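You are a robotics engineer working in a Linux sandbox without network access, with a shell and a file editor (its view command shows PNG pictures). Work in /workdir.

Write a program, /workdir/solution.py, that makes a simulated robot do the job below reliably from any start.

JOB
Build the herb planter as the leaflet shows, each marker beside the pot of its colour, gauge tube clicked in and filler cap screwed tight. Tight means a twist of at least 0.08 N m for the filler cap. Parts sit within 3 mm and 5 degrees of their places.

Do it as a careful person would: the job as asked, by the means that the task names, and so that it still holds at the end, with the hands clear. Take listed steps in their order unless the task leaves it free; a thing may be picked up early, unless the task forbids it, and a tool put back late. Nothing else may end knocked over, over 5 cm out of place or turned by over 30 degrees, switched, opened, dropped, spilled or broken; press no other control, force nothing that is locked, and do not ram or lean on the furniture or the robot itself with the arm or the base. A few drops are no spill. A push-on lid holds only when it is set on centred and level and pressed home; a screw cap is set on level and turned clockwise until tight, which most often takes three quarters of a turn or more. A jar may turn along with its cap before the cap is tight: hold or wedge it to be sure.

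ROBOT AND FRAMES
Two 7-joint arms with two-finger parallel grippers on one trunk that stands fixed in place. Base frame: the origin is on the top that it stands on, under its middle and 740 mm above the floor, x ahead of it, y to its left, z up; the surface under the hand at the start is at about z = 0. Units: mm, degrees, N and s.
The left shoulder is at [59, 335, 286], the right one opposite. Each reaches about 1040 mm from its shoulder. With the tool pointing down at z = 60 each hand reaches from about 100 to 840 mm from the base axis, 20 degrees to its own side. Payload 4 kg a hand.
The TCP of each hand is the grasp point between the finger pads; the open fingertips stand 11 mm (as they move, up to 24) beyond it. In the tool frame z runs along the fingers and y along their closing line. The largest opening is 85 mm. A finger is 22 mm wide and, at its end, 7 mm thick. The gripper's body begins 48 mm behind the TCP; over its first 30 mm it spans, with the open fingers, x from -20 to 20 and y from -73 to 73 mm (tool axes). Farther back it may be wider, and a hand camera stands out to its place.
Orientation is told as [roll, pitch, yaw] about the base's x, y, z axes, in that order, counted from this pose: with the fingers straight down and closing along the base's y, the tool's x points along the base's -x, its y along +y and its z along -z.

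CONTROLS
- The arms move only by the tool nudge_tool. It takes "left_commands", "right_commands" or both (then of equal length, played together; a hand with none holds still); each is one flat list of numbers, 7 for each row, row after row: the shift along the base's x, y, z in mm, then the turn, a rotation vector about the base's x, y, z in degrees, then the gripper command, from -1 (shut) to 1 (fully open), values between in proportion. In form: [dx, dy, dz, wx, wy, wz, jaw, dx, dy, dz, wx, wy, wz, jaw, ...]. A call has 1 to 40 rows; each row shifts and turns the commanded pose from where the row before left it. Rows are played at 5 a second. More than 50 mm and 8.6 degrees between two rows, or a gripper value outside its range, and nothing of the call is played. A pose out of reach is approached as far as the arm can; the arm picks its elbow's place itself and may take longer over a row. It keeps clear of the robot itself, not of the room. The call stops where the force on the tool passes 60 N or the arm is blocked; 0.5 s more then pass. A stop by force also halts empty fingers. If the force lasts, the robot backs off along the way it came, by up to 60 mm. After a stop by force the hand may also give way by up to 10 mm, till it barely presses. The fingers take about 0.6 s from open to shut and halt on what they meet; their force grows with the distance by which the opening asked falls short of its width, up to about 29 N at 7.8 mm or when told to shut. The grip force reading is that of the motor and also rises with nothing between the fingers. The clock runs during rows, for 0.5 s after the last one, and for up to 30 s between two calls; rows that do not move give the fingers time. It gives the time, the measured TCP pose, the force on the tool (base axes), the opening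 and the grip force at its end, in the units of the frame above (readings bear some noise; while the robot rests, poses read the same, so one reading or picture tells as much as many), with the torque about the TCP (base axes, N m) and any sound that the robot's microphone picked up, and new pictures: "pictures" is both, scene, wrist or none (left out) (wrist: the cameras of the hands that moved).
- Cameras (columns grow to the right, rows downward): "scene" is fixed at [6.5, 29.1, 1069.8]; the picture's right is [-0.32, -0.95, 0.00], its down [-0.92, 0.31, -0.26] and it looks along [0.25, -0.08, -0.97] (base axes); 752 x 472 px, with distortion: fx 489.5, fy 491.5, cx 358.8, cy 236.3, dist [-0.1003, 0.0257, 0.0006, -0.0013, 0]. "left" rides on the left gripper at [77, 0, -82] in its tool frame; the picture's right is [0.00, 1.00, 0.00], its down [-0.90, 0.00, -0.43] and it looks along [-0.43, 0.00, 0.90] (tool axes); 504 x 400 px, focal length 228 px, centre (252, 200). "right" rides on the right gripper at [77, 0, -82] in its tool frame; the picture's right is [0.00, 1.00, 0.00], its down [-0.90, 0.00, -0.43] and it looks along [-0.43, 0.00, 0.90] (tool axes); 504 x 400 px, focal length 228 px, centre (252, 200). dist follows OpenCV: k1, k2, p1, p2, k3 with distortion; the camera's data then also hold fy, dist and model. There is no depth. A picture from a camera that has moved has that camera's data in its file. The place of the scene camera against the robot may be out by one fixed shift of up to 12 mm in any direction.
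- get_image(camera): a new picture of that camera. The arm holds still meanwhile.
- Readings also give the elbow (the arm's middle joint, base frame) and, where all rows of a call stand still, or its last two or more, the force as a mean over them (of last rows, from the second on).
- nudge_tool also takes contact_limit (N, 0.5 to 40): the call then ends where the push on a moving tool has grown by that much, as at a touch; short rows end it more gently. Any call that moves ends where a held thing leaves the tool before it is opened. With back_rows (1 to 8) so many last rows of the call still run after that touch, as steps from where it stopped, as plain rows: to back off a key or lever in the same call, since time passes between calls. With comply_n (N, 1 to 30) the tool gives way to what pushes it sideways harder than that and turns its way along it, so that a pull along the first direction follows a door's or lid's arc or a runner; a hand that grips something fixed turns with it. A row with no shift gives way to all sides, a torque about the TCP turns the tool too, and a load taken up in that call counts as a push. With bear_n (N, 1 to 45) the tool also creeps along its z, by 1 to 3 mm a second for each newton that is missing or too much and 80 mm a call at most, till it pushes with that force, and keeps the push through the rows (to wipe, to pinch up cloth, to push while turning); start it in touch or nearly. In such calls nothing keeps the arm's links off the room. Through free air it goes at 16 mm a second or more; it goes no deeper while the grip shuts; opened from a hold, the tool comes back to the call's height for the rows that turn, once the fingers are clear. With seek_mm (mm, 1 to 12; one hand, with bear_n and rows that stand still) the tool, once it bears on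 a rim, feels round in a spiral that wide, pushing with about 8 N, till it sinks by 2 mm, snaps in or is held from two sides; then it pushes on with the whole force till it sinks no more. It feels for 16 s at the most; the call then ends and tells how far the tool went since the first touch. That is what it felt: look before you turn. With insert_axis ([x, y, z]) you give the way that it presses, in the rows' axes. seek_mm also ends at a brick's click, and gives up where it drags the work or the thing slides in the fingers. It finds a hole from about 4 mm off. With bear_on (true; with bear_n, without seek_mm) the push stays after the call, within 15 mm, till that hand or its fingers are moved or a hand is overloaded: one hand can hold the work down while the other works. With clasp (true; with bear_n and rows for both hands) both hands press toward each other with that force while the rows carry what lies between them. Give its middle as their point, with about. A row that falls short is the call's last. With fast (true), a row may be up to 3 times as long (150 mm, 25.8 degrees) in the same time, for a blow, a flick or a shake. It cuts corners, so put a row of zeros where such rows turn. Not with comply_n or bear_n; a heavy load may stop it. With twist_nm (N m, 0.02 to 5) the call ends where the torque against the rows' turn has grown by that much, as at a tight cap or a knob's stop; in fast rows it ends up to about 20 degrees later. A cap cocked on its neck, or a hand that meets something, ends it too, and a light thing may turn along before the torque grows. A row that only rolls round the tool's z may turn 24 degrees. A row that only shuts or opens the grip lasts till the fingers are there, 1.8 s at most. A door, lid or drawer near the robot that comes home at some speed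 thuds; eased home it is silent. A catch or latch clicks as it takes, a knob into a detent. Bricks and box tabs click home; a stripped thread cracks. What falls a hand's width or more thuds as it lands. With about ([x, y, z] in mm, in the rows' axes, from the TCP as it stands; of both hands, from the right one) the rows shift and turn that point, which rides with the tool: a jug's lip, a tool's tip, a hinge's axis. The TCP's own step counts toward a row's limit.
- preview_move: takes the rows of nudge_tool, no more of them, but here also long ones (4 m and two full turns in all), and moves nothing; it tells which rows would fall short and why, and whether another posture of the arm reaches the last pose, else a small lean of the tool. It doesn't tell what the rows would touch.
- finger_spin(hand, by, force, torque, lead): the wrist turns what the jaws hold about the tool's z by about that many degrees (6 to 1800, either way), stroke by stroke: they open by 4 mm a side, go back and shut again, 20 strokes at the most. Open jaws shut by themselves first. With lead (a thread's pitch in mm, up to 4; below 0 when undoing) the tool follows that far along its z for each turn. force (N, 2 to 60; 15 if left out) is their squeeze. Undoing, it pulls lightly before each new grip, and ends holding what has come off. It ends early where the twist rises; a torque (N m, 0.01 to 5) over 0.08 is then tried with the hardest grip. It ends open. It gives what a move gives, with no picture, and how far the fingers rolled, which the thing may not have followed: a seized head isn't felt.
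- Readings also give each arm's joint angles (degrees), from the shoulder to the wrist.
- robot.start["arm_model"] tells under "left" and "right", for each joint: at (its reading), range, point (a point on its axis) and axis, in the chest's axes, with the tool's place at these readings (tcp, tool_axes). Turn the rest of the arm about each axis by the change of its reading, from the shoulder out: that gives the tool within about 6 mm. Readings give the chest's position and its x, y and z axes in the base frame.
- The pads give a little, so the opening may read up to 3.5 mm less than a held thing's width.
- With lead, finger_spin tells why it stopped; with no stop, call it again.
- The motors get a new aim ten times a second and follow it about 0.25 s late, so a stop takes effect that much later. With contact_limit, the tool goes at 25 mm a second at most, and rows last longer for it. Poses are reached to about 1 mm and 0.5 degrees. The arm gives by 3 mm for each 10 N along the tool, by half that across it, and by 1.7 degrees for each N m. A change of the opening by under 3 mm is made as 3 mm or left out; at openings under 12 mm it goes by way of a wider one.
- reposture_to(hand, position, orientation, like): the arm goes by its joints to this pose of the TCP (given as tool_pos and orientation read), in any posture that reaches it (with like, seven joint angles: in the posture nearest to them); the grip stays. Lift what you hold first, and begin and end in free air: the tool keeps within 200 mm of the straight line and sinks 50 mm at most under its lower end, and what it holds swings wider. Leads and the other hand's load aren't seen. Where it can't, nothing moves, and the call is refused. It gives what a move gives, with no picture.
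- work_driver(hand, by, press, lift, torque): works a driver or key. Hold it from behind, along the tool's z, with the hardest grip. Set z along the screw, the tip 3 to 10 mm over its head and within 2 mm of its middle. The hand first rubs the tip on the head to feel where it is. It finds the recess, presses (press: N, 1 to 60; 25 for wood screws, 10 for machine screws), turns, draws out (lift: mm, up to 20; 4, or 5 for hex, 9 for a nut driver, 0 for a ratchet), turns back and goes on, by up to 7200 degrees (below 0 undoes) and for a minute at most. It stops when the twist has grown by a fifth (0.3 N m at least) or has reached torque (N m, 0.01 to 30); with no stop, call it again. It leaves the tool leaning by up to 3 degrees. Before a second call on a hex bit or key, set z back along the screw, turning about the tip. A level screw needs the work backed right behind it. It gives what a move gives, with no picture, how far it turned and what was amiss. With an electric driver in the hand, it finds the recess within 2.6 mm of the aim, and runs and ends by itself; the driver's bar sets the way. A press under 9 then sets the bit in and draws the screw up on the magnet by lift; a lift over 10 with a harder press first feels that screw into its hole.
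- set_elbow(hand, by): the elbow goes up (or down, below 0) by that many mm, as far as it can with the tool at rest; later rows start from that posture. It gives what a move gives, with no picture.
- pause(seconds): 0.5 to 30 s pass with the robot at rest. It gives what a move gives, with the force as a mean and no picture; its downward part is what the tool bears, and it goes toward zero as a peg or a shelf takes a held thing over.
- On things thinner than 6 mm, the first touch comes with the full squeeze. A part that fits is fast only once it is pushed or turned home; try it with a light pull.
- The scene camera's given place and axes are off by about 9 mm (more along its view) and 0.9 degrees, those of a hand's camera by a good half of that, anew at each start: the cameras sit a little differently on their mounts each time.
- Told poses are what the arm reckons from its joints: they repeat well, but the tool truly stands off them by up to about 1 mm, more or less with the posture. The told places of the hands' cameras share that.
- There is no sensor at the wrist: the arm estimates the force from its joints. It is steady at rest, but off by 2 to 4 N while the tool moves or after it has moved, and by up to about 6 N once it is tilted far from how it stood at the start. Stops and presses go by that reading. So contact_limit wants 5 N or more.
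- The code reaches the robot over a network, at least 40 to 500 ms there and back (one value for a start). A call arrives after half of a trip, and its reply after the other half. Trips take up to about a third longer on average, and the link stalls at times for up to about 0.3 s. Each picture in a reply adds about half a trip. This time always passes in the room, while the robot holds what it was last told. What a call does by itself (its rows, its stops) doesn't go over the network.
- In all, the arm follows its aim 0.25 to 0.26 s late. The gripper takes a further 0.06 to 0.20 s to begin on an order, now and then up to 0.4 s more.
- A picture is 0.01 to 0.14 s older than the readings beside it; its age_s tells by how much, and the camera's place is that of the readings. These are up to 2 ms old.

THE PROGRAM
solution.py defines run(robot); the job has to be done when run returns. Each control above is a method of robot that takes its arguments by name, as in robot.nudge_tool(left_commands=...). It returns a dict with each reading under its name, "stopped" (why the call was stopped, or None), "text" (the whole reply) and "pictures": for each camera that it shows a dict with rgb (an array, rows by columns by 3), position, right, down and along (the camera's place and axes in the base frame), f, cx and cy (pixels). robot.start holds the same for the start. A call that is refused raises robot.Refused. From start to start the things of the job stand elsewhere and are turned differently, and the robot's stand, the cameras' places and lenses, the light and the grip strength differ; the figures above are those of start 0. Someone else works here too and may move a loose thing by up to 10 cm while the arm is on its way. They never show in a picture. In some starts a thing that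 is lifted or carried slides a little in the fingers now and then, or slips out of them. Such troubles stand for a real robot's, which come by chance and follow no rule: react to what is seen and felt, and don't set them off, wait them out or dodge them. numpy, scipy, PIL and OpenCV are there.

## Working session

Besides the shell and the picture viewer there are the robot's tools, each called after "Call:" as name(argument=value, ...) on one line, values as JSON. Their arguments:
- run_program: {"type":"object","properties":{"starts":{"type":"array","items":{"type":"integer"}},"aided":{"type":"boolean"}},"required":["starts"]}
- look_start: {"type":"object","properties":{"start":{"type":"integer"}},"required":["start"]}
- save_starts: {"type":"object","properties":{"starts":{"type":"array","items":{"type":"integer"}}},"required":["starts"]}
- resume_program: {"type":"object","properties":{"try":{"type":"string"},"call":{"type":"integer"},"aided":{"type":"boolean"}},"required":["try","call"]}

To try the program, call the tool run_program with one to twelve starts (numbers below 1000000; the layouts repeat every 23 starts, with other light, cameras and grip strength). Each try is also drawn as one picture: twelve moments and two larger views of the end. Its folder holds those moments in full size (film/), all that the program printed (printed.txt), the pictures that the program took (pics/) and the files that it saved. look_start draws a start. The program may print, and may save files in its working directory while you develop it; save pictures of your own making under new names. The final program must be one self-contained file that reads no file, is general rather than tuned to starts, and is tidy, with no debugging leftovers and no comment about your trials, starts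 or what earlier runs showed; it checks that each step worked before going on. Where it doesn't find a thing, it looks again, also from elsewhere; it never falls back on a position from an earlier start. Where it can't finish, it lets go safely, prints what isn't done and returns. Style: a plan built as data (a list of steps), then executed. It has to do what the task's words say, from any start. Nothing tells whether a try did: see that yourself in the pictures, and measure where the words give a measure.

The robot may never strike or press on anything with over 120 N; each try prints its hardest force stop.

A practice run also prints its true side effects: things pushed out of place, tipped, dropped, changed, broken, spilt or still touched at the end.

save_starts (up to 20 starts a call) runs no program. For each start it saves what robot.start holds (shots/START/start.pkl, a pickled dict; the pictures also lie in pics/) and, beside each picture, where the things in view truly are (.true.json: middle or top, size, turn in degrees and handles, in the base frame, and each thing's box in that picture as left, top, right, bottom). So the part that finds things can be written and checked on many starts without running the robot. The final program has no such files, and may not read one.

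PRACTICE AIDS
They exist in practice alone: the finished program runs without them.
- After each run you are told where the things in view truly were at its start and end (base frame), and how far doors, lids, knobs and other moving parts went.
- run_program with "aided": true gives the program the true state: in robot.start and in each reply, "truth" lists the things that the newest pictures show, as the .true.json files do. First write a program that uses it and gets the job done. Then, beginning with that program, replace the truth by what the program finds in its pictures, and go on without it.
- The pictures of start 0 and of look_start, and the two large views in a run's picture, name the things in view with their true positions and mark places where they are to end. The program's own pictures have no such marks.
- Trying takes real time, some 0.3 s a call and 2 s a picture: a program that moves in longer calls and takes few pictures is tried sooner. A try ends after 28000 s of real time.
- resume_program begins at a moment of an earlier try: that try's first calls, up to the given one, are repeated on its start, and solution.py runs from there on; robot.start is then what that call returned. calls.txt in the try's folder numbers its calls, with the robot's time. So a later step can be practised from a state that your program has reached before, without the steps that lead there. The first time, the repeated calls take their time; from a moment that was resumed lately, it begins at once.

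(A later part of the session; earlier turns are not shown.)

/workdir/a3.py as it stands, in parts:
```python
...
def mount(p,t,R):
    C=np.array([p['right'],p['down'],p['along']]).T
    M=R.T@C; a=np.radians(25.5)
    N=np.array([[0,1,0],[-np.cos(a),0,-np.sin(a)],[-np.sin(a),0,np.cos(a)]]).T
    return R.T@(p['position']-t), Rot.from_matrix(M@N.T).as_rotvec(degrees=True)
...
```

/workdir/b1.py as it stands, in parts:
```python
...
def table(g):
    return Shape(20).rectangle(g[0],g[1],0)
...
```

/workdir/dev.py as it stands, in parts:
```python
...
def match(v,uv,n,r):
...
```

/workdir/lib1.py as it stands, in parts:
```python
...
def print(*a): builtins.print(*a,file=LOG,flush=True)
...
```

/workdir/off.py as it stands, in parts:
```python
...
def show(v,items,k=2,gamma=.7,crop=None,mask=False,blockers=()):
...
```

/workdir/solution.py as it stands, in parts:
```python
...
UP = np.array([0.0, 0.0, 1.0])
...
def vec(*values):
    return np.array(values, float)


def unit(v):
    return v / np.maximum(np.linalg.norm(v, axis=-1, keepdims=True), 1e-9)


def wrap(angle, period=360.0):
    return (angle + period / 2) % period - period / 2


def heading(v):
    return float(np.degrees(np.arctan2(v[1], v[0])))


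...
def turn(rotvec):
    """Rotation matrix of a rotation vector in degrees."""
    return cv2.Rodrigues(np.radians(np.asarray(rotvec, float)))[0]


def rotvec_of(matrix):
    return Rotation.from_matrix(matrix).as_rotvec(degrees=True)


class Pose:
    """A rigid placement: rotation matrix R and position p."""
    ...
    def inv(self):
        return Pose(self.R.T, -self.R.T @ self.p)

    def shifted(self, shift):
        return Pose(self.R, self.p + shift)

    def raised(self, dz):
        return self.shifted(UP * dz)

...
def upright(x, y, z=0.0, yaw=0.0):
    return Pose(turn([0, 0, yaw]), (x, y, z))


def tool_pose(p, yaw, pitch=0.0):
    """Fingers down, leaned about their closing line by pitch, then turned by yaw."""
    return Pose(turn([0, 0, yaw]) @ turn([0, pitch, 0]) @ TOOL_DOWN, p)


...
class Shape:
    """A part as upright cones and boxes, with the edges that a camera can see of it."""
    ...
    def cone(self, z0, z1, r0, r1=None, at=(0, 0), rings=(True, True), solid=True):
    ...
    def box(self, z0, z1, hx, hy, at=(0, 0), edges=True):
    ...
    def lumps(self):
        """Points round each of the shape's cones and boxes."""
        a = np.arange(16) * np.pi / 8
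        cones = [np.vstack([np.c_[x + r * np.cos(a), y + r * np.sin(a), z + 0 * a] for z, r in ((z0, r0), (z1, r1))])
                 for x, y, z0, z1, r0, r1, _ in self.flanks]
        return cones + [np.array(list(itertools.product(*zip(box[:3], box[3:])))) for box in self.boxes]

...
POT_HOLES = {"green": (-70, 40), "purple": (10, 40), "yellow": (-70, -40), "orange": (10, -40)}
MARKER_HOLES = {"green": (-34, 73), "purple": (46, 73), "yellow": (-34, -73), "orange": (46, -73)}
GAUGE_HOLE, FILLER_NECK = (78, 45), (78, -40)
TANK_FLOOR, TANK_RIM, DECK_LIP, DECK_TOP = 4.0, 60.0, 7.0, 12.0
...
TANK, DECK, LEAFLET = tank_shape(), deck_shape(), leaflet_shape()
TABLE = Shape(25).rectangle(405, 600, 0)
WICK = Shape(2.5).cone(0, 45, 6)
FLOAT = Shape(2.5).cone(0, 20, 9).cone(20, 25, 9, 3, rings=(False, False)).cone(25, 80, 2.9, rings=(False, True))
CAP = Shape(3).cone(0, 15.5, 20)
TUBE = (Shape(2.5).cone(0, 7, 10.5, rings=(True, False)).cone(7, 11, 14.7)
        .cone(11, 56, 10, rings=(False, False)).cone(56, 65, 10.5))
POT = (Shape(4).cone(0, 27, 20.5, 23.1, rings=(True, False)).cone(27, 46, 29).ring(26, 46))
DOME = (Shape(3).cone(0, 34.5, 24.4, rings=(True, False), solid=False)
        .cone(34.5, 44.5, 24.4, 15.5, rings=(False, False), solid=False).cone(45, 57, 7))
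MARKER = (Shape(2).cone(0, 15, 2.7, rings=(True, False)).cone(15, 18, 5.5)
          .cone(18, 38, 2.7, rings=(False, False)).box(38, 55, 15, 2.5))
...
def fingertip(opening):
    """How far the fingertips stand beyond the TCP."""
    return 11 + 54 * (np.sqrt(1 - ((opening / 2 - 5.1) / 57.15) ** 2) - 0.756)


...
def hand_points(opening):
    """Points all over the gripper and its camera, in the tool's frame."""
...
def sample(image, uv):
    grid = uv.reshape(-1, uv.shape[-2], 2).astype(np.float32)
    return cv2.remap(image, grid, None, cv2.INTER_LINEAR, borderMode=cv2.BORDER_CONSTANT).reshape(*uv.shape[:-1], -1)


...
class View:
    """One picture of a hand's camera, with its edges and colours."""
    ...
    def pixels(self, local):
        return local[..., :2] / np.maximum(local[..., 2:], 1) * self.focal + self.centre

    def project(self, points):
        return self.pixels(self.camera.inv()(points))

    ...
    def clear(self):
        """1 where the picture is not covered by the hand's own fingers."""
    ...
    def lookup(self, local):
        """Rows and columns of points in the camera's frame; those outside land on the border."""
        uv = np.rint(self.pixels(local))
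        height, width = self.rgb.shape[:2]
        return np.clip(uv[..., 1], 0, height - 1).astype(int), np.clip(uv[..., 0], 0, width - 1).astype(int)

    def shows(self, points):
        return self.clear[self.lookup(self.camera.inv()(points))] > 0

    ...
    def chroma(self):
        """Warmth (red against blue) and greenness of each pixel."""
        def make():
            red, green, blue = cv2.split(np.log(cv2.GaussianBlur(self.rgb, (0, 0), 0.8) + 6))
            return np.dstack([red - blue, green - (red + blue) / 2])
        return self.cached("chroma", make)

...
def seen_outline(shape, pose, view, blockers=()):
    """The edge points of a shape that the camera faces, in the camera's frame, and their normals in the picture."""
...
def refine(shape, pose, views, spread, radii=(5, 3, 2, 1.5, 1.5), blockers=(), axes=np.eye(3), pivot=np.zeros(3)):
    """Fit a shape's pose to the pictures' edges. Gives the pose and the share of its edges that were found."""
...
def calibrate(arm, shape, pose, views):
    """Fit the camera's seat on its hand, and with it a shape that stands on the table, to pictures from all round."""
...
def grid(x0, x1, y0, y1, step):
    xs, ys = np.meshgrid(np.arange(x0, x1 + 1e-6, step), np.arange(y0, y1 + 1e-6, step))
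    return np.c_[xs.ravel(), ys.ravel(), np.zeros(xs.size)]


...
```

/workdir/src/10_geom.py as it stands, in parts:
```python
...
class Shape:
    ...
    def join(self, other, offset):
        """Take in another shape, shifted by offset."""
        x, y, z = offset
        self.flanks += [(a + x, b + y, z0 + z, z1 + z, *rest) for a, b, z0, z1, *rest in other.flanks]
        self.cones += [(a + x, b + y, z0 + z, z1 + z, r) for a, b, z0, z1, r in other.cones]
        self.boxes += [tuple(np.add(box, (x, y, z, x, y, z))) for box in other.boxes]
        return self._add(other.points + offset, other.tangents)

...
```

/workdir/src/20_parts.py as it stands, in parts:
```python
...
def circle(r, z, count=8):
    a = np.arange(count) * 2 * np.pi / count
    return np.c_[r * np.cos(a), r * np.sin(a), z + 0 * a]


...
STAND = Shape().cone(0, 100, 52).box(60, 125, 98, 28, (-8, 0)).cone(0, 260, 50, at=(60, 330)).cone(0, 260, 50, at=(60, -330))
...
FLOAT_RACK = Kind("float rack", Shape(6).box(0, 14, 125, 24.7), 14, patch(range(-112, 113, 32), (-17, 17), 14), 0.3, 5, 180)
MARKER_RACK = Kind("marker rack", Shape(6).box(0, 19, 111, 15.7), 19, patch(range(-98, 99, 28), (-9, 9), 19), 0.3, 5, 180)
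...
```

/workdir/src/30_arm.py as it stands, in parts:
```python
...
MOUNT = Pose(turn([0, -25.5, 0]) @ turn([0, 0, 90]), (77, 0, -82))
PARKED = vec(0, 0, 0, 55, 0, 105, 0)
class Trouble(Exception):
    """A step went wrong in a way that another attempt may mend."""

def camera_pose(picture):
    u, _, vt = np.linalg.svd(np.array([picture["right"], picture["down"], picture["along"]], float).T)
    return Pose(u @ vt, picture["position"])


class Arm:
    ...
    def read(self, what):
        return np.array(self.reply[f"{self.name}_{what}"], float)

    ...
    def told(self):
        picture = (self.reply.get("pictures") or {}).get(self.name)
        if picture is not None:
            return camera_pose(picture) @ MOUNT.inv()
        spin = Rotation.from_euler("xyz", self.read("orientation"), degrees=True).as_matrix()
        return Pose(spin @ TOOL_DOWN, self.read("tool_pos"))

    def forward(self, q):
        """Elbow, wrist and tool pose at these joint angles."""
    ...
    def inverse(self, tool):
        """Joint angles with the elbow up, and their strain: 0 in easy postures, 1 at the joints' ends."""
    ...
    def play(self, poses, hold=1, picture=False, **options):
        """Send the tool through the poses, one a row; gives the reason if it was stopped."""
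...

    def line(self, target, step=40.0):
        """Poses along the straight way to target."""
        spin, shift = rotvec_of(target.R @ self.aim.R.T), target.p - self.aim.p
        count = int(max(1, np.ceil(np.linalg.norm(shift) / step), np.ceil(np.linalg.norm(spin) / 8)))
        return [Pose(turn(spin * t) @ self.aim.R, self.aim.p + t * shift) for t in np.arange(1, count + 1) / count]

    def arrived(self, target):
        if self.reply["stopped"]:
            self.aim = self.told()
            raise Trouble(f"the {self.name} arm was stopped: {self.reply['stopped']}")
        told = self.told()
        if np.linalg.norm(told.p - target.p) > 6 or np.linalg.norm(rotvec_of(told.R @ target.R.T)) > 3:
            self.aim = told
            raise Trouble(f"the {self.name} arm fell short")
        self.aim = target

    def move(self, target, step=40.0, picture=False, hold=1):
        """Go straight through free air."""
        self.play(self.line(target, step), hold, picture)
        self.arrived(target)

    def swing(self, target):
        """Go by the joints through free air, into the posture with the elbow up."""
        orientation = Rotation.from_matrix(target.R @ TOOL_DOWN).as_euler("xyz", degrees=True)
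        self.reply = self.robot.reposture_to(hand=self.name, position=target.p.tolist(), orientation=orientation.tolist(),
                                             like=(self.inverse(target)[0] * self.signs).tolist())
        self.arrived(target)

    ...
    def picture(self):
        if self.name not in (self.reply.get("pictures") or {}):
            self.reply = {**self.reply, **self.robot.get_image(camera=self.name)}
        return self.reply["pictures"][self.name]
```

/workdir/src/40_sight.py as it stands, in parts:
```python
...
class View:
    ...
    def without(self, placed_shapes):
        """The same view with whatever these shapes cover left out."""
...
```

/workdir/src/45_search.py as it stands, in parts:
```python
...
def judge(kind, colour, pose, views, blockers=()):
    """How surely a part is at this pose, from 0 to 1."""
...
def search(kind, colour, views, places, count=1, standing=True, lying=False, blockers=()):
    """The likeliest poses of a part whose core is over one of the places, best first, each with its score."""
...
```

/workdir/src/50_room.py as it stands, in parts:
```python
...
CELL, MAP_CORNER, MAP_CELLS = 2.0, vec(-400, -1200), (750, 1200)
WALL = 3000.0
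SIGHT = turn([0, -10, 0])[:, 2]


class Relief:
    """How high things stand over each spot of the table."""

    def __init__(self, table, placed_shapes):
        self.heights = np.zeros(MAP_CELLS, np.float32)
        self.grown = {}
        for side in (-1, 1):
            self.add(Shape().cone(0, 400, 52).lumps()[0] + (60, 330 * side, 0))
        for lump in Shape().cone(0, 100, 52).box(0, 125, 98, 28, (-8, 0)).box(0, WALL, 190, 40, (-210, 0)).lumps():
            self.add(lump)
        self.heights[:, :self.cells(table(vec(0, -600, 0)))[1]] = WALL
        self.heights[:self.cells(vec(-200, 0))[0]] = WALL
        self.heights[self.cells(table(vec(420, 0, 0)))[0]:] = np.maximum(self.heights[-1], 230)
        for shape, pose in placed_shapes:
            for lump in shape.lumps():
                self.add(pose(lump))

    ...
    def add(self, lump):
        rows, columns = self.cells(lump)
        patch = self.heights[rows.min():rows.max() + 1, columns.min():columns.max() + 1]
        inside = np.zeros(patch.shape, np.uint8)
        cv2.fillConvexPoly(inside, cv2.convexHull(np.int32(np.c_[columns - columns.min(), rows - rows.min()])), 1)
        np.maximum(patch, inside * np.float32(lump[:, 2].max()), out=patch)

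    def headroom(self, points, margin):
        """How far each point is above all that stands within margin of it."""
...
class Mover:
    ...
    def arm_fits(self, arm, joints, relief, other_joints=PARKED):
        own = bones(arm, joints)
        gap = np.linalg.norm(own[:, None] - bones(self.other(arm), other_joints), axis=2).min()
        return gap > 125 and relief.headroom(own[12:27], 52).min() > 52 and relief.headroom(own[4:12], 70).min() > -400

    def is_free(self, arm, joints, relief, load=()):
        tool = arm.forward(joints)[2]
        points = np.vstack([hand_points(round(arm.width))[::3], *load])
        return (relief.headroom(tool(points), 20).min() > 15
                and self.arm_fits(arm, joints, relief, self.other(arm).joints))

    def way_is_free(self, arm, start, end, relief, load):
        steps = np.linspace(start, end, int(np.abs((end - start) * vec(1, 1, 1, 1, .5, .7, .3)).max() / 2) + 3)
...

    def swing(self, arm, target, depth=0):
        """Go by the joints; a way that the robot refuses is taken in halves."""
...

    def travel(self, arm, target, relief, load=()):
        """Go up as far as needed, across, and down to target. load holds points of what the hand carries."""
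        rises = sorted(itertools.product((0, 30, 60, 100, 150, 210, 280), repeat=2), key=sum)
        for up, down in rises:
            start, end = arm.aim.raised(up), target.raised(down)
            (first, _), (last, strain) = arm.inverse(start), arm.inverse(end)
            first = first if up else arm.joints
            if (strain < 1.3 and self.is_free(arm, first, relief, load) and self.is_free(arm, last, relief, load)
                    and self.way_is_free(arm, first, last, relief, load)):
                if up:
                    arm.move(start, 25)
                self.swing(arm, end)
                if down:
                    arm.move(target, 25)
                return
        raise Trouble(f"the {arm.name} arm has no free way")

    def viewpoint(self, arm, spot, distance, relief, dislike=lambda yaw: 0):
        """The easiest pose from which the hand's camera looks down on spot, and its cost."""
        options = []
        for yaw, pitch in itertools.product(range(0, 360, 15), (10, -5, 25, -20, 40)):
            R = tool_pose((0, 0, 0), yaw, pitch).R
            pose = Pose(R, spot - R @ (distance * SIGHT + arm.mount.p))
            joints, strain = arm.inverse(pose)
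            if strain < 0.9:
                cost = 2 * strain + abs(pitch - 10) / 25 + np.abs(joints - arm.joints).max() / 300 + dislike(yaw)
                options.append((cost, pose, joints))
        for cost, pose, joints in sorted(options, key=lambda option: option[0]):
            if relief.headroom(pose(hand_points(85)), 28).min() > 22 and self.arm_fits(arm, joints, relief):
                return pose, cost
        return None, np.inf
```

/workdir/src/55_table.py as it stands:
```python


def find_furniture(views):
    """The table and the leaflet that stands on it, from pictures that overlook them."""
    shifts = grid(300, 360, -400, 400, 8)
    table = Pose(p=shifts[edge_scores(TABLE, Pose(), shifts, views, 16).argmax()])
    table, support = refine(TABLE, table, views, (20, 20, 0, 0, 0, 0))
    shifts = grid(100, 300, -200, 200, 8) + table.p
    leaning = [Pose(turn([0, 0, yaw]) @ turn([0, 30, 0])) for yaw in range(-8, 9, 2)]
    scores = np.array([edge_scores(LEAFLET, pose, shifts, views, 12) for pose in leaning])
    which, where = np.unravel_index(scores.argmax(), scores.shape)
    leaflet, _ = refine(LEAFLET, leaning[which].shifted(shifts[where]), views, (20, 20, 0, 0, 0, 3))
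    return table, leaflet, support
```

```bash
cd /workdir && python3 - <<'E'
p='/workdir/src/30_arm.py'; s=open(p).read()
old=s[s.index("    def line(self, target, step=40.0):"):s.index("    def arrived(self, target):")]
new='''    def path(self, targets, step=25.0):
        """Poses along straight ways through the targets, with a still one at each corner."""
        poses, last = [], self.aim
        for target in targets:
            spin, shift = rotvec_of(target.R @ last.R.T), target.p - last.p
            count = int(max(1, np.ceil(np.linalg.norm(shift) / step), np.ceil(np.linalg.norm(spin) / 8)))
            poses += poses[-1:] + [Pose(turn(spin * t) @ last.R, last.p + t * shift) for t in np.arange(1, count + 1) / count]
            last = target
        return poses

'''
s=s.replace(old,new)
old=s[s.index("    def move(self, target, step=40.0"):s.index("    def swing(self, target):")]
new='''    def move(self, *targets, step=25.0, picture=False):
        """Go straight from target to target through free air."""
        self.play(self.path(targets, step), 2 if picture else 1, picture)
        self.arrived(targets[-1])

    def feel(self, target, force, step=3.0):
        """Go straight toward target until something pushes back; gives how far above it the tool has stayed."""
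        self.play(self.path([target], step), contact_limit=force)
        return self.told().p[2] - target.p[2]

'''
s=s.replace(old,new)
open(p,'w').write(s)

p='/workdir/src/50_room.py'; s=open(p).read()
old=s[s.index("    def travel(self, arm, target"):s.index("    def viewpoint(self")]
new='''    def travel(self, arm, target, relief, load=()):
        """Go up as far as needed, across, and down to target. load holds points of what the hand carries."""
        near = np.linalg.norm((target.p - arm.aim.p)[:2]) < 160 and np.trace(target.R @ arm.aim.R.T) > 2.9
        for up, down in sorted(itertools.product(RISES, repeat=2), key=sum):
            start, end = arm.aim.raised(up), target.raised(down)
            first, (last, strain) = arm.inverse(start)[0] if up else arm.joints, arm.inverse(end)
            if (strain < 1.3 and self.is_free(arm, first, relief, load) and self.is_free(arm, last, relief, load)
                    and self.way_is_free(arm, first, last, relief, load)):
                if near:
                    return arm.move(*[start] * (up > 0), *[end] * (down > 0), target, picture=True)
                if up:
                    arm.move(start)
                self.swing(arm, end)
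                return arm.move(target, picture=True) if down else None
        raise Trouble(f"the {arm.name} arm has no free way")

'''
s=s.replace(old,new)
s=s.replace("SIGHT = turn([0, -10, 0])[:, 2]\n","RISES = (0, 20, 40, 60, 80, 110, 150, 210, 280)\n")
old=s[s.index("    def viewpoint(self"):]
new='''    def viewpoint(self, arm, spot, distance, relief, dislike=lambda yaw: 0):
        """The easiest pose from which the hand's camera looks down on spot, if there is one."""
        options = []
        for yaw, pitch in itertools.product(range(0, 360, 15), (10, -5, 25, -20, 40)):
            R = tool_pose((0, 0, 0), yaw, pitch).R
            pose = Pose(R, spot - R @ (distance * turn([0, -10, 0])[:, 2] + arm.mount.p))
            joints, strain = arm.inverse(pose)
            if strain < 0.9:
                cost = 2 * strain + abs(pitch - 10) / 25 + np.abs(joints - arm.joints).max() / 300 + dislike(yaw)
                options.append((cost, pose, joints))
        for _, pose, joints in sorted(options, key=lambda option: option[0]):
            if relief.headroom(pose(hand_points(85)), 28).min() > 22 and self.arm_fits(arm, joints, relief):
                return pose
        return None
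'''
s=s.replace(old,new)
s=s.replace('''    def __init__(self, table, placed_shapes):
        self.heights = np.zeros(MAP_CELLS, np.float32)
        self.grown = {}
        for side in (-1, 1):
            self.add(Shape().cone(0, 400, 52).lumps()[0] + (60, 330 * side, 0))
        for lump in Shape().cone(0, 100, 52).box(0, 125, 98, 28, (-8, 0)).box(0, WALL, 190, 40, (-210, 0)).lumps():
            self.add(lump)
''','''    def __init__(self, table, placed_shapes, least=0.0):
        self.heights = np.full(MAP_CELLS, least, np.float32)
        self.grown = {}
        for lump in Shape().cone(0, 400, 52, at=(60, 330)).cone(0, 400, 52, at=(60, -330)).box(0, WALL, 190, 40, (-210, 0)).lumps():
            self.add(lump)
''')
s=s.replace("np.maximum(self.heights[-1], 230)","np.maximum(self.heights[-1], 230)")
open(p,'w').write(s)
E
cat > src/60_bench.py <<'E'


# ---------------------------------------------------------------- what stands where

TALLEST_PART = 85.0


@dataclass(eq=False)
class Thing:
    kind: Kind
    colour: str
    place: Pose = None          # in the base frame, or in its host's; None while it is held or not yet seen
    host: "Thing" = None
    built: bool = False

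    @property
    def pose(self):
        return self.place if self.host is None else self.host.pose @ self.place

    def __str__(self):
        return f"{self.colour} {self.kind.name}" if self.colour in POT_HOLES else self.kind.name


class Bench(Mover):
    """Knows the things on the table, and looks for them."""

    def __init__(self, robot, things):
        super().__init__(robot)
        self.things = things
        self.table = self.leaflet = None

    def shapes(self, *left_out):
        known = [thing for thing in self.things if thing.place is not None and thing not in left_out]
        return [(LEAFLET, self.leaflet), (STAND, Pose())] + [(thing.kind.shape, thing.pose) for thing in known]

    def relief(self, *left_out):
        return Relief(self.table, self.shapes(*left_out))

    def skyline(self):
        """The relief for ways across the table, on which a part may stand anywhere."""
        return Relief(self.table, self.shapes(), TALLEST_PART)

    def look(self, arm):
        return View(arm, arm.picture())

    def take_turn(self, arm):
        """Get the other arm out of this one's way."""
        other = self.other(arm)
        if np.abs(other.joints - PARKED).max() > 8:
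            self.travel(other, other.forward(PARKED)[2], self.skyline())

    def visit(self, arm, spot, distance, dislike=lambda yaw: 0):
        """Views of spot from above: one, or none where the arm cannot get there."""
        relief = self.skyline()
        pose = self.viewpoint(arm, spot, distance, relief, dislike)
        if pose is None:
            return []
        try:
            self.take_turn(arm)
            self.travel(arm, pose, relief)
        except Trouble as trouble:  #dbg:except Trouble:
            log("   visit:", trouble)  #dbg
            return []
        mark(arm, "visit")  #dbg
        return [self.look(arm)]

    def sweep(self, stagger=1):
        """Views of the whole table."""
        stations = [self.table(vec(5 + 80 * stagger * (-1) ** i, y, 0)) for i, y in enumerate(range(-480, 481, 120))]
        views = []
        for arm in self.arms:
            for spot in sorted((spot for spot in stations if (spot[1] > 0) == (arm.side > 0)), key=lambda spot: -abs(spot[1])):
                views += self.visit(arm, spot, 330, lambda yaw: abs(wrap(yaw - 90, 180)) / 30)
        return views

    def circle_round(self, arm, pose):
        """Views of a large thing from four sides and from near and far."""
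        views, used = [], []
        for distance, aside in ((190, 50), (290, -50), (190, -50), (240, 50)):
            views += self.visit(arm, pose(vec(aside, 0, 30)), distance,
                                lambda yaw: sum(max(0, 85 - abs(wrap(yaw - other))) for other in used) / 10)
            used.append(heading(arm.aim.R[:, 1]) - 90)
        return views

    def places(self, step, around=None, reach=120):
        """Spots on the table, all over it or near a point."""
        spots = self.table(grid(-395, 395, -590, 590, step))
        return spots if around is None else spots[np.linalg.norm((spots - around)[:, :2], axis=1) < reach]

    def gather(self, things, views, around=None, reach=120):
        """Look for things in what the others leave free of the pictures; gives those that were not surely seen."""
        racks = [thing for thing in self.things if thing.kind in (FLOAT_RACK, MARKER_RACK)]
        doubtful = []
        for (kind, colour), group in itertools.groupby(things, lambda thing: (thing.kind, thing.colour)):
            group = list(group)
            others = self.shapes(*group, *(() if group[0] in racks else racks))
            free, places = [view.without(others) for view in views], self.places(kind.step, around, reach)
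            found = search(kind, colour, free, places, len(group), lying=kind in (TUBE, MARKER))
            if kind.lying and sum(score > kind.sure for score, _ in found) < len(group):
                found = search(kind, colour, free, places, len(group), lying=True)
            log("   gather", group[0], [(round(s, 2), p.p, round(p.yaw), round(p.tilt)) for s, p in found[:len(group) + 1]])  #dbg
            for thing, (score, pose) in zip(group, found + [(0, None)] * len(group)):
                if score > kind.sure or (thing.place is None and score > 0.6 * kind.sure):
                    thing.place = pose
                if score <= kind.sure:
                    doubtful.append(thing)
        return doubtful

    def survey(self):
        """Find the furniture, the cameras' true seats and all the things."""
        for arm in self.arms:
            arm.move(arm.aim.raised(max(0, 330 - arm.aim.p[2])))
        for arm in self.arms:
            self.swing(arm, arm.forward(PARKED)[2])
        for arm in self.arms: mark(arm, "park")  #dbg
        overview = [self.look(arm) for arm in self.arms]
        self.table, self.leaflet = find_furniture(overview)
        views = self.sweep()
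        spots = self.table(grid(-250, 150, -550, 550, 10))
        for arm in self.arms:
            arm.tint = np.median(np.vstack([sample(view.chroma(), view.project(spots)[None])[0][view.shows(spots)]
                                            for view in overview + views if view.arm is arm]), 0)
        tank = self.things[0]
        if self.gather([tank], views):
            views += self.sweep(-1)
            if self.gather([tank], views):
                raise Trouble("the tank was not found")
        for arm in self.arms[::-1]:
            views += self.circle_round(arm, tank.pose)
        for _ in range(2):
            for arm in self.arms:
                calibrate(arm, TANK.shape, tank.pose, [view for view in views if view.arm is arm])
                arm.calibrated = True
                log("  seat", arm.name, seat(arm), arm.tint)  #dbg
            self.gather([tank], views, tank.pose.p, 30)
        doubtful = self.gather(self.things[1:], views)
        if doubtful:
            self.gather(doubtful, views + self.sweep(-1))
        snap("survey", views, self.shapes()[2:], 1)  #dbg
E
python3 - <<'E'
p='/workdir/src/55_table.py'; s=open(p).read()
s=s.replace("table, support = refine(TABLE","table, _ = refine(TABLE").replace("return table, leaflet, support","return table, leaflet")
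open(p,'w').write(s)
E
cat > src/dbg.py <<'E'


import builtins, json, time, traceback, pickle
LOG = open('log.txt', 'w')
np.set_printoptions(precision=1, suppress=True, linewidth=200, legacy='1.25')
def log(*a): builtins.print(*a, file=LOG, flush=True)
META = open('meta.jsonl', 'w')
def mark(arm, label):
    p = arm.picture()
    META.write(json.dumps(dict(label=label, hand=arm.name, pos=[float(x) for x in p['position']], width=arm.width, t=arm.reply['t'], seat=seat(arm).tolist())) + '\n'); META.flush()
def seat(arm):
    d = MOUNT.inv() @ arm.mount; return np.r_[d.p, rotvec_of(d.R)]
def six(a, b):
    """pose b in the frame of a"""
    d = a.inv() @ b; return np.r_[d.p, rotvec_of(d.R)]
SNAPS = [0]
def snap(label, views, items, k=2, blockers=()):
    for v in views:
        im = np.clip(255 * (v.rgb / 255.) ** .7, 0, 255).astype(np.uint8)
        im = cv2.resize(im, None, fx=k, fy=k, interpolation=cv2.INTER_CUBIC)
        for i, (shape, pose) in enumerate(items):
            P, n = seen_outline(shape, pose, v, blockers); P = P[P[:, 2] > 20]; P = P[v.clear[v.lookup(P)] > 0]
            for p in v.pixels(P):
                cv2.circle(im, tuple(np.int32(((p + .5) * k - .5) * 8)), 3 * k, (255, 0, 0) if i == 0 else (0, 255, 255), -1, cv2.LINE_AA, 3)
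        SNAPS[0] += 1
        cv2.imwrite('ov%03d_%s.jpg' % (SNAPS[0], label.replace(' ', '')), im[:, :, ::-1], [1, 88])
class Counted:
    """counts calls and keeps the truths that were told"""
    def __init__(s, robot): s.r = robot; s.n = 0; s.start = robot.start; s.Refused = robot.Refused; s.t = robot.start['t']; s.truth = []; s.sounds = []
    def __getattr__(s, name):
        f = getattr(s.r, name)
        def call(**k):
            s.n += 1
            r = f(**k); s.t = r.get('t', s.t)
            if r.get('truth'): s.truth = r['truth']
            odd = [l for l in r.get('text', '').split('\n') if not l.startswith(('left_', 'right_', 'chest', 't:', 'truth', 'right joints', 'left joints', 'taken')) and l.strip()]
            if odd: log('      [%d %s t=%.0f] %s' % (s.n, name, s.t, ' | '.join(odd)[:230]))
            return r
        return call
def told_truth(robot, near, frame=Pose()):
    for t in robot.truth:
        if np.hypot(*(vec(*t['centre'])[:2] - near[:2])) < 25: log('      truth', t['name'], frame.inv()(t['centre']), wrap(t['yaw'] - frame.yaw), t.get('tilt'))
E
cat > mk.sh <<'E'
#!/bin/sh
# ./mk.sh [extra files]: development build;  ./mk.sh final: clean build
cd /workdir
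if [ "$1" = final ]; then
  cat src/[1-9]*.py | python3 -c "
import sys,re
for l in sys.stdin:
    m=re.match(r'(\s*).*#dbg(?::(.*))?$',l)
    if not m: sys.stdout.write(l)
    elif m.group(2): sys.stdout.write(m.group(1)+m.group(2)+'\n')
" > solution.py
else cat src/[1-9]*.py src/dbg.py "$@" > solution.py; fi
python3 -m py_compile solution.py
E
```

```text
(no output)
```

```bash
cd /workdir && grep -v truth runs/011_start0/log.txt | cut -c1-170 | tail -n +9 | head -40; cat src/x_mech2.py | head -40
```

```text
roll t 322.2 pos [ 265.6 -266.1   87.5] ori [   0.     0.  -142.9] F [ 1.6 -1.7  5.1] T [ 0.36 -0.04  0.05] w 40.4 gf 28.7 | 
roll t 324.2 pos [ 265.6 -266.1   87.5] ori [   0.     0.1 -153. ] F [0.5 0.4 4. ] T [0.39 0.04 0.12] w 40.4 gf 28.9 | 
roll t 326.4 pos [ 265.7 -266.3   87.4] ori [   0.     0.1 -162.7] F [-1.  -1.4  6.9] T [ 0.37 -0.27  0.29] w 40.4 gf 29.0 | 
roll t 328.3 pos [ 265.7 -266.2   87.5] ori [   0.     0.  -172.7] F [ 0.3 -0.3  8.4] T [ 0.1  -0.04  0.23] w 40.4 gf 29.1 | 
roll t 330.3 pos [ 265.8 -266.2   87.5] ori [ -0.1   0.1 178. ] F [2.1 1.1 4.6] T [0.02 0.22 0.72] w 40.4 gf 28.7 | 
roll t 332.2 pos [ 266.  -266.3   87.4] ori [  0.    0.1 167.4] F [-1.  -1.6  8.3] T [ 0.23 -0.23  0.41] w 40.8 gf 29.3 | 
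roll t 334.2 pos [ 266.1 -266.5   87.5] ori [  0.    0.  157.6] F [ 0.4 -1.5  4.5] T [0.33 0.05 0.43] w 40.4 gf 28.8 | 
roll t 336.1 pos [ 265.9 -266.6   87.4] ori [  0.    0.1 147.4] F [ 1.  -0.6  5.9] T [ 0.25 -0.12  0.46] w 40.8 gf 28.8 | 
roll t 338.1 pos [ 266.  -266.9   87.5] ori [  0.    0.1 137.3] F [-0.6 -1.8  3.5] T [0.23 0.02 0.13] w 40.4 gf 28.9 | 
roll t 340.1 pos [ 265.7 -266.9   87.4] ori [  0.    0.1 127.9] F [-0.9 -0.2  7.3] T [ 0.09 -0.05  0.63] w 40.8 gf 29.2 | 
open t 342.0 pos [ 265.7 -267.1   87.4] ori [  0.    0.1 128. ] F [ 0.1  0.5 -2. ] T [ 0.05 -0.09  0.14] w 53.6 gf 0.2 | 
def roll(a, deg, step=20, **kw):
    n = int(np.ceil(abs(deg) / step))
    return a.play([Pose(turn([0, 0, deg * (i + 1) / n]) @ a.aim.R, a.aim.p) for i in range(n)], **kw)
def run(robot):
    arms = {n: Arm(robot, n) for n in ('left', 'right')}
    L, R = arms['left'], arms['right']
    R.opening = 0
    R.play([], hold=3, bear_n=6); log('bear', short(R))
    for i in range(17):
        st = roll(R, -10, 5, hold=3, bear_n=6, picture=True); log('roll', short(R)); tr(R, K.p)
        d = [t for t in R.reply['truth'] if 'deck' in t['name']]
        if d and abs(d[0]['yaw'] + 90) > 8: break
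    R.grip(54); log('open', short(R))
    R.move(R.aim.raised(90), picture=True); mark(R, 'cap_after'); tr(R, K(vec(78, -40, 0)))
```

```bash
cd /workdir && cat > src/65_grasp.py <<'E'


# ---------------------------------------------------------------- choosing how to hold things

FINGER_HALF, PAD_DEPTH = 11.0, 8.0
CLEARANCES = ((12, 0), (8, 0.2), (6, 0.5), (4, 1.2), (2, 3))    # room beside the fingers in mm, and its cost
WIDE, NARROW = 20.0, 9.0                                        # by how much the fingers open round a part


@dataclass
class Hold:
    arm: Arm
    thing: Thing
    inside: Pose                # the thing's pose in the tool's frame
    width: float
    opening: float

    def tool_for(self, pose):
        return pose @ self.inside.inv()

    @property
    def load(self):
        return [self.inside(lump) for lump in self.thing.kind.shape.lumps()]


def spins(kind, pose):
    """The poses in which a part looks as it does in this one."""
    return [pose @ upright(0, 0, 0, yaw) for yaw in np.arange(0, 360, kind.period or 15)]


def standing_grasps(kind, pose):
    grip = kind.grip
    for lean, offset in itertools.product(grip.leans, grip.offsets):
        R = tool_pose((0, 0, 0), 0, lean).R
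        pad = vec(offset, 0, grip.tips + FINGER_HALF * abs(R[0, 2]) - PAD_DEPTH * R[2, 2])
        local = Pose(R, pad - R[:, 2] * (fingertip(grip.width) - PAD_DEPTH))
        tools = [pose @ upright(0, 0, 0, yaw) @ local for yaw in range(0, 360, 180 if kind.period else 15)]
        for alike in [[tool] for tool in tools] if kind.period else [tools]:
            yield alike, grip.width, abs(lean) / 20 + abs(offset) / 20


def lying_grasps(kind, pose):
    grip = kind.grip
    pad, floor = pose(UP * grip.lying_at), max(pose(kind.pivot)[2] - kind.lying[0][1], 0)
    for lean in (0, 10, 20, 30, 40):
        R = tool_pose((0, 0, 0), heading(-pose.R[:, 2]), -lean).R
        tips = pad + R[:, 2] * (floor + 1.5 + FINGER_HALF * abs(R[2, 0]) - pad[2]) / R[2, 2]
        yield [Pose(R, tips - R[:, 2] * fingertip(grip.lying_width))], grip.lying_width, abs(lean - 20) / 40


def grasps(kind, pose):
    """Tool poses that take a part as it rests, in groups that hold it alike, each with its width and its cost."""
    return (standing_grasps if pose.tilt < 30 else lying_grasps)(kind, pose)


class Planner(Bench):
    """Finds the arm and the grasp that suit both ends of a part's way."""

    def rate(self, arm, tool, width, opening, relief):
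        """The cost of holding the tool at this pose and of coming down to it; inf if that cannot be done."""
        joints, strain = arm.inverse(tool)
        if strain > 1 or arm.inverse(tool.raised(80))[1] > 1.1 or not self.arm_fits(arm, joints, relief):
            return np.inf
        hand = np.vstack([hand_points(round(width)), hand_points(round(opening))])
        fingers, body = tool(hand[hand[:, 2] > -35]), tool(hand[hand[:, 2] <= -35])
        for margin, cost in CLEARANCES:
            if relief.headroom(fingers, margin).min() > 0.5 and relief.headroom(body, margin + 6).min() > 6:
                return cost + 2 * strain + np.abs(joints - arm.joints).max() / 600
        return np.inf

    def best_goal(self, hold, goals, relief, dislike=lambda tool: 0):
        """The cost of the easiest goal to set a held part down at, and its number."""
        tools = [hold.tool_for(goal) for goal in goals]
        costs = [self.rate(hold.arm, tool, hold.width, hold.width + NARROW, relief) + dislike(tool) for tool in tools]
        return min(costs), int(np.argmin(costs))

    def holds(self, thing, relief):
        """The ways to pick a thing up, each with its cost."""
        for arm, (tools, width, cost) in itertools.product(self.arms, grasps(thing.kind, thing.pose)):
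            cost += 0.3 * (np.abs(arm.joints - PARKED).max() < 8)
            options = [(self.rate(arm, tool, width, width + gap, relief) + 0.4 * (gap == NARROW), width + gap, tool)
                       for tool in tools for gap in (WIDE, NARROW)]
            extra, opening, tool = min(options, key=lambda option: option[0])
            if extra < np.inf:
                yield cost + extra, Hold(arm, thing, tool.inv() @ thing.pose, width, opening)

    def choose(self, holds, goals, relief):
        """The best of the holds for taking its thing to one of the goals, with its cost."""
        best = np.inf, None
        for cost, hold in sorted(holds, key=lambda entry: entry[0]):
            if cost < best[0]:
                best = min(best, (cost + self.best_goal(hold, goals, relief)[0], hold), key=lambda entry: entry[0])
        return best

    def free_spots(self, thing, relief, near):
        """Spots on the table with room all round for a thing, nearest first."""
        reach = max(np.hypot(*lump[:, :2].T).max() for lump in thing.kind.shape.lumps())
        spots = self.table(grid(-180, 320, -500, 500, 45))
        spots = spots[relief.headroom(spots, int(reach) + 30) >= 0]
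        return spots[np.argsort(np.linalg.norm((spots - near)[:, :2], axis=1))]

    def vantage(self, arm, tool, spot, relief, load=()):
        """A pose turned as tool from which the camera sees spot past the fingers, best along them."""
        for ray in ((0, 0, 1), (-0.3, 0.35, 1), (-0.3, -0.35, 1), (-0.5, 0.5, 1), (-0.5, -0.5, 1), (-0.45, 0, 1)):
            sight = tool.R @ unit(vec(*ray))
            for distance in range(130, 300, 15) if sight[2] < -0.55 else ():
                pose = Pose(tool.R, spot - distance * sight - tool.R @ arm.mount.p)
                joints, strain = arm.inverse(pose)
                if strain < 1.1 and self.is_free(arm, joints, relief, load):
                    return pose
        return tool.raised(100)
E
cat > src/70_job.py <<'E'


# ---------------------------------------------------------------- handling

TOUCH = 6.0
PECKS = [vec(np.cos(a), np.sin(a), 0) * r for r, angles in ((1.2, (0, 180, 60, 240, 120, 300)), (2.3, range(0, 360, 30)))
         for a in np.radians(angles)]


class Builder(Planner):
    """Picks parts up and builds them in."""

    def __init__(self, robot, things):
        super().__init__(robot, things)
        self.hold = None

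    def refit(self, thing, views):
        """Fit a thing, with all that is built into it, to the pictures; gives the share of its edges that they show."""
        kind, parts = thing.kind, [part for part in self.things if part.host is thing]
        shape = Shape().join(kind.shape, vec(0, 0, 0))
        for part in parts:
            shape.join(part.kind.shape, part.place.p)
        lying = thing.pose.tilt > 30
        lean = 3 if kind is MARKER and not lying else 0
        spread = (3, 3, 1.5, lean, lean, 3 if kind.period or lying else 0)
        was = thing.place  #dbg
        thing.place, support = refine(shape, thing.pose, views, spread, blockers=self.shapes(thing, *parts), pivot=kind.pivot)
        log("    refit", thing, len(views), "support %.2f" % support, "moved", six(was, thing.place), "z %.1f" % thing.place.p[2])  #dbg
        snap("refit_%s" % thing, views[-1:], [(shape, thing.place)], blockers=self.shapes(thing, *parts))  #dbg
        return support

    def look_at(self, arm, tool, spot):
        """A view of spot with the hand turned as tool."""
        relief, load = self.skyline(), self.hold.load if self.hold else ()
        self.travel(arm, self.vantage(arm, tool, spot, relief, load), relief, load)
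        mark(arm, "vantage")  #dbg
        return self.look(arm)

    def rise_over(self, points, relief, gap):
        """By how much the points have to go up to be gap above all that is under them."""
        return max(0.0, gap - relief.headroom(points, 4).min())

    def pick(self, hold):
        arm, thing, kind = hold.arm, hold.thing, hold.thing.kind
        self.take_turn(arm)
        planned = thing.pose
        views = [self.look_at(arm, hold.tool_for(planned), planned(kind.pivot))]
        if self.gather([thing], views, planned(kind.pivot)):
            raise Lost(thing, planned.p)
        thing.place = min(spins(kind, thing.pose), key=lambda pose: -np.trace(pose.R @ planned.R.T)) if kind.period else thing.pose
        if np.linalg.norm(thing.pose(kind.pivot) - planned(kind.pivot)) > 8 or np.trace(thing.pose.R @ planned.R.T) < 2.97:
            raise Trouble(f"the {thing} is not where it was")

        arm.opening = hold.opening
        top = np.vstack([thing.pose(lump) for lump in kind.shape.lumps()])[:, 2].max()
        rise = top + 8 - hold.tool_for(thing.pose)(hand_points(round(hold.width)))[:, 2].min()
        self.travel(arm, hold.tool_for(thing.pose).raised(rise), self.skyline())
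        mark(arm, "over")  #dbg
        views.append(self.look(arm))
        self.refit(thing, views)
        score = judge(kind, thing.colour, thing.pose, views[-1:], self.shapes(thing))
        log("    judge %.2f" % score)  #dbg
        told_truth(self.robot, thing.pose(kind.pivot), thing.pose)  #dbg
        if score < 0.6 * kind.sure:
            raise Trouble(f"the {thing} is no longer under the hand")

        tool = hold.tool_for(thing.pose)
        arm.move(tool.raised(rise), step=5)
        left = arm.feel(tool, 10)
        if left > 3:
            raise Trouble(f"the fingers met something beside the {thing}")
        arm.opening = 0.0
        arm.play([], hold=4, picture=True)
        mark(arm, "shut")  #dbg
        log("    shut on %.1f" % arm.width, "left %.1f" % left, six(tool, arm.told()))  #dbg
        if not -4 < arm.width - hold.width < 2.5:
            arm.grip(hold.opening)
            raise Trouble(f"the fingers shut to {arm.width:.0f} mm on the {thing}")
        view = self.look(arm)
        was = hold.inside  #dbg
        turns = 1.5 if kind.period or thing.pose.tilt > 30 else 0
        pose, support = refine(kind.shape, thing.pose, [view], (0.3, 1, 0, turns * (kind is MARKER), 0, turns), (3, 2, 1.5, 1.5),
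                               self.shapes(thing), turn([0, 0, heading(tool.R[:, 1]) - 90]), kind.pivot)
        hold.inside, self.hold, thing.place = view.tool.inv() @ pose, hold, None
        log("    in hand support %.2f" % support, "shift in tool", hold.inside.p - was.p, rotvec_of(hold.inside.R @ was.R.T))  #dbg
        snap("shut_%s" % thing, [view], [(kind.shape, pose)])  #dbg
        arm.move(arm.aim.raised(24), step=8)

    def watch_hold(self, view):
        """See whether the held part has slid; gives the view without it."""
        hold = self.hold
        kind, pose = hold.thing.kind, view.tool @ hold.inside
        pad = hold.inside.inv()(vec(0, 0, fingertip(hold.width) - PAD_DEPTH))
        fitted = [refine(kind.shape, pose, [view], spread, radii, (), view.tool.R, pad) for spread, radii in
                  (((0, 0, 0, 0, 0, 0), (1.5,)), ((2, 0.3, 4, 0, 5, 0), (8, 6, 4, 3, 2, 1.5)))]
        log("    held %.2f / %.2f" % (fitted[0][1], fitted[1][1]), "width", hold.arm.width, six(view.tool, fitted[1][0])[:3] - hold.inside.p, rotvec_of((view.tool.inv() @ fitted[1][0]).R @ hold.inside.R.T))  #dbg
        return view.without([(kind.shape, view.tool @ hold.inside)])

    def hover(self, step):
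        """Bring the held part just over its seat; gives the seat, turned as suits the arm, and the rise above it."""
        hold, host = self.hold, step.host
        arm, relief = hold.arm, self.relief()
        seats = spins(hold.thing.kind, step.seat)
        dislike = (lambda tool: -arm.inverse(tool)[0][6] / 100) if step.finish == "screw" else (lambda tool: 0)
        cost, which = self.best_goal(hold, [host.pose @ seat for seat in seats], relief, dislike)
        if cost == np.inf:
            raise Trouble(f"the {hold.thing} cannot be set in as it is held")
        seat = seats[which]
        tool = hold.tool_for(host.pose @ seat)
        rise = self.rise_over(tool(np.vstack(hold.load)), relief, 7)
        log("    goal cost %.2f rise %.0f" % (cost, rise), arm.inverse(tool)[0])  #dbg
        views = []
        if hold.thing.kind is not DECK:
            views.append(self.watch_hold(self.look_at(arm, tool, (host.pose @ seat).p + UP * rise)))
            self.refit(host, views)
        self.travel(arm, hold.tool_for(host.pose @ seat).raised(rise), self.skyline(), hold.load)
        mark(arm, "hover")  #dbg
        views.append(self.watch_hold(self.look(arm)))
        if hold.thing.kind is not DECK:
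            self.refit(host, views)
        return seat, rise

    def insert(self, step):
        """Lower the held part into its seat; where it meets a rim, try again a little aside."""
        hold = self.hold
        arm = hold.arm
        seat, rise = self.hover(step)
        tool = hold.tool_for(step.host.pose @ seat)
        aside = turn([0, 0, heading(tool.R[:, 1]) - 90])
        for shift in [vec(0, 0, 0)] + PECKS:
            target = tool.shifted(aside @ shift)
            arm.move(Pose(arm.aim.R, (*arm.aim.p[:2], target.p[2] + rise)), target.raised(rise), step=5)
            left = arm.feel(target.raised(-4), TOUCH) - 4
            log("    lowered", shift, "left %.1f" % left, "off", six(target, arm.told()), "F", arm.read("ft_force"))  #dbg
            if left < step.slack:
                return seat
            rise = min(rise, left + 4)
        raise Trouble(f"the {hold.thing} does not go in")

    def click(self):
        arm = self.hold.arm
        z = arm.told().p[2]  #dbg
        arm.feel(arm.aim.raised(-20), 32, 1.5)
        log("    pressed by %.1f" % (z - arm.told().p[2]), arm.read("ft_force"), list(arm.reply)[:6])  #dbg

    def screw(self):
        hold = self.hold
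        arm, relief = hold.arm, self.relief()

        def rolled(angle):
            return Pose(turn([0, 0, angle]) @ arm.aim.R, arm.aim.p)

        def room(way):
            angle = 0
            while (self.rate(arm, rolled(angle + 10 * way), hold.width, hold.width + 12, relief) < 3
                   and abs(arm.inverse(rolled(angle + 10 * way))[0][6]) < 120):
                angle += 10 * way
            return angle

        total, stops = 0.0, 0
        while total < 1200 and stops < 3:
            angle, before = room(-1), arm.told()
            if angle > -30:
                arm.grip(hold.width + 12)
                arm.move(*[rolled(part * room(1)) for part in (0.5, 1)])
                arm.grip(0)
                log("    regrip", arm.joints, arm.width, arm.told().p, arm.read("ft_torque")[2])  #dbg
                continue
            stopped = arm.play([rolled(a) for a in np.arange(-6, angle - 1, -6)], hold=3, bear_n=8, twist_nm=0.25)
            went = -(rotvec_of(arm.told().R @ before.R.T)[2] - 10) % 360 - 10
            total += went
            stops = stops + 1 if stopped and went < 25 else int(bool(stopped))
            log("    stroke %.0f of %.0f total %.0f" % (went, -angle, total), arm.told().p, arm.joints, "T %.2f" % arm.read("ft_torque")[2], arm.read("ft_force"))  #dbg

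    def release(self):
        """Let go and rise; gives a view of the part that was held."""
        hold = self.hold
        arm = hold.arm
        hold.thing.place, self.hold = arm.told() @ hold.inside, None
        arm.grip(hold.width + NARROW)
        log("    open T %.2f" % arm.read("ft_torque")[2])  #dbg
        arm.move(arm.aim.raised(16), arm.aim.raised(50), step=12, picture=True)
        mark(arm, "after")  #dbg
        return self.look(arm)

    def build_in(self, step):
        thing, host = step.part, step.host
        relief = self.relief(thing)
        cost, hold = self.choose(self.holds(thing, relief), spins(thing.kind, host.pose @ step.seat), relief)
        if hold is None:
            raise Trouble(f"no grasp takes the {thing} to its place")
        log("  ", hold.arm.name, "cost %.2f" % cost, "at", thing.pose.p, "lean %.0f" % (180 - hold.inside.tilt), "opening", hold.opening)  #dbg
        self.pick(hold)
        seat = self.insert(step)
        if step.finish:
            getattr(self, step.finish)()
        view = self.release()
        goal = host.pose @ seat
        pose, support = refine(thing.kind.shape, goal, [view], (2, 2, 2, 2, 2, 2), blockers=self.shapes(thing), pivot=thing.kind.pivot)
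        log("    check support %.2f judge %.2f" % (support, judge(thing.kind, thing.colour, pose, [view], self.shapes(thing))), six(goal, pose), "felt", six(goal, thing.place))  #dbg
        told_truth(self.robot, goal.p, host.pose)  #dbg
        snap("after_%s" % thing, [view], [(thing.kind.shape, goal)], blockers=self.shapes(thing))  #dbg
        thing.built = True
        if thing.kind is DECK:
            thing.place = goal
        else:
            thing.host, thing.place = host, step.seat
E
cat > src/80_plan.py <<'E'


# ---------------------------------------------------------------- the job

@dataclass
class Step:
    part: Thing
    host: Thing
    seat: Pose                  # where the part ends, in the host's frame
    slack: float = 3.0          # how far above its seat the part may come to rest when it is lowered
    finish: str = ""


def make_plan():
    """The leaflet's steps in their order, and all the things on the table, the easiest to see first."""
    tank, deck = Thing(TANK, "pale"), Thing(DECK, "pale")
    steps = [Step(Thing(WICK, "felt"), tank, upright(*at, TANK_FLOOR), 5) for at in POT_HOLES.values()]
    steps += [Step(Thing(FLOAT, "red"), tank, upright(*GAUGE_HOLE, TANK_FLOOR), 5),
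              Step(deck, tank, upright(0, 0, TANK_RIM - DECK_LIP)),
              Step(Thing(CAP, "blue"), deck, upright(*FILLER_NECK, DECK_TOP), 7, "screw"),
              Step(Thing(TUBE, "pale"), deck, upright(*GAUGE_HOLE, DECK_TOP - 6.5), 5, "click")]
    steps += [Step(Thing(POT, colour), deck, upright(*at, DECK_TOP - 28.4), 6) for colour, at in POT_HOLES.items()]
    steps += [Step(Thing(DOME, "pale"), deck, upright(*at, DECK_TOP + 14), 6) for at in POT_HOLES.values()]
    steps += [Step(Thing(MARKER, colour), deck, upright(*at, DECK_TOP - 15), 6) for colour, at in MARKER_HOLES.items()]
    things = [tank, Thing(FLOAT_RACK, "wood"), Thing(MARKER_RACK, "wood")] + [step.part for step in steps]
    order = [TANK, DECK, FLOAT_RACK, MARKER_RACK, POT, CAP, FLOAT, DOME, TUBE, MARKER, WICK]
    return steps, sorted(things, key=lambda thing: order.index(thing.kind))
E
python3 - <<'E'
p='/workdir/src/30_arm.py'; s=open(p).read()
s=s.replace('''def camera_pose(picture):''','''class Lost(Trouble):
    """A thing is not where it was last seen."""

    def __init__(self, thing, around):
        super().__init__(f"the {thing} was not found")
        self.thing, self.around = thing, around


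def camera_pose(picture):''')
open(p,'w').write(s)
E
cat > src/x_run.py <<'E'


def state_of(b):
    return dict(table=(b.table.R, b.table.p), leaflet=(b.leaflet.R, b.leaflet.p), n=b.robot.n,
                arms=[(a.mount.R, a.mount.p, a.tint, a.opening) for a in b.arms],
                things=[(None if t.place is None else (t.place.R, t.place.p), b.things.index(t.host) if t.host else None, t.built) for t in b.things])
def restore(b, s):
    b.table, b.leaflet = Pose(*s['table']), Pose(*s['leaflet']); b.robot.n = s['n']
    for a, (R, p, tint, op) in zip(b.arms, s['arms']): a.mount, a.tint, a.calibrated, a.opening = Pose(R, p), tint, True, op
    for t, (pl, host, built) in zip(b.things, s['things']):
        t.place, t.host, t.built = None if pl is None else Pose(*pl), None if host is None else b.things[host], built
def run(robot):
    robot = Counted(robot)
    steps, things = make_plan()
    b = Builder(robot, things)
    if RESUME: restore(b, pickle.load(open('/workdir/runs/%s/state%02d.pkl' % RESUME, 'rb')))
    else: b.survey()
    for i, step in enumerate(steps):
        if step.part.built: continue
        pickle.dump(state_of(b), open('state%02d.pkl' % i, 'wb'))
        for attempt in range(2):
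            log('STEP', i, step.part, 'call', robot.n, 't %.0f cpu %.0f' % (robot.t, time.process_time()))
            try:
                b.build_in(step); break
            except Trouble as e:
                log('  TROUBLE', e)
                if b.hold: return
        else: return
        if i == LAST: break
    for a in b.arms: b.take_turn(a)
    log('END', robot.n, robot.t)
E
echo 'RESUME, LAST = None, 99' > /tmp/o.py; ./mk.sh src/x_run.py /tmp/o.py; wc -l solution.py
```

```text
1473 solution.py
```

Call:
run_program(starts=[0], aided=true)

```text
start 0: the program ran to its end; ended at 252 s after 79 calls; force stops 0; side effects: none; picture: runs/013_start0/film.png
truly, at the start (base frame, mm): planter tank middle [305.0, -188.0, 30.0], turned -90.0 degrees; planter deck middle [197.0, -535.0, 16.0], turned 8.0 degrees; wick middle [453.0, -386.0, 23.0], turned -138.0 degrees; green herb pot middle [358.0, -13.0, 36.0], turned -30.0 degrees; clear dome middle [221.0, 182.0, 29.0], turned 4.0 degrees; green marker middle [445.0, 70.0, 28.0], turned -3.0 degrees; wick middle [122.0, -226.0, 23.0], turned -168.0 degrees; purple herb pot middle [136.0, 125.0, 36.0], turned -27.0 degrees; clear dome middle [380.0, 299.0, 29.0], turned 30.0 degrees; purple marker middle [467.0, 209.0, 33.0], turned -90.0 degrees; wick middle [364.0, -363.0, 23.0], turned -104.0 degrees; yellow herb pot middle [112.0, -72.0, 36.0], turned -11.0 degrees; clear dome middle [554.0, 161.0, 29.0], turned 1.0 degrees; yellow marker middle [449.0, -41.0, 28.0], turned -2.0 degrees; wick middle [563.0, -534.0, 23.0], turned 101.0 degrees; orange herb pot middle [358.0, 115.0, 36.0], turned -37.0 degrees
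truly, at the end (base frame, mm): planter tank middle [305.0, -188.0, 30.0], turned -90.0 degrees; planter deck middle [197.0, -535.0, 16.0], turned 8.0 degrees; wick middle [453.0, -386.0, 23.0], turned -138.0 degrees; green herb pot middle [358.0, -13.0, 36.0], turned -30.0 degrees; clear dome middle [221.0, 182.0, 29.0], turned 4.0 degrees; green marker middle [445.0, 70.0, 28.0], turned -3.0 degrees; wick middle [122.0, -226.0, 23.0], turned -168.0 degrees; purple herb pot middle [136.0, 125.0, 36.0], turned -27.0 degrees; clear dome middle [380.0, 299.0, 29.0], turned 30.0 degrees; purple marker middle [467.0, 209.0, 33.0], turned -90.0 degrees; wick middle [364.0, -363.0, 23.0], turned -104.0 degrees; yellow herb pot middle [112.0, -72.0, 36.0], turned -11.0 degrees; clear dome middle [554.0, 161.0, 29.0], turned 1.0 degrees; yellow marker middle [449.0, -41.0, 28.0], turned -2.0 degrees; wick middle [345.0, -118.0, 27.0], turned 162.0 degrees; orange herb pot middle [358.0, 115.0, 36.0], turned -37.0 degrees
```

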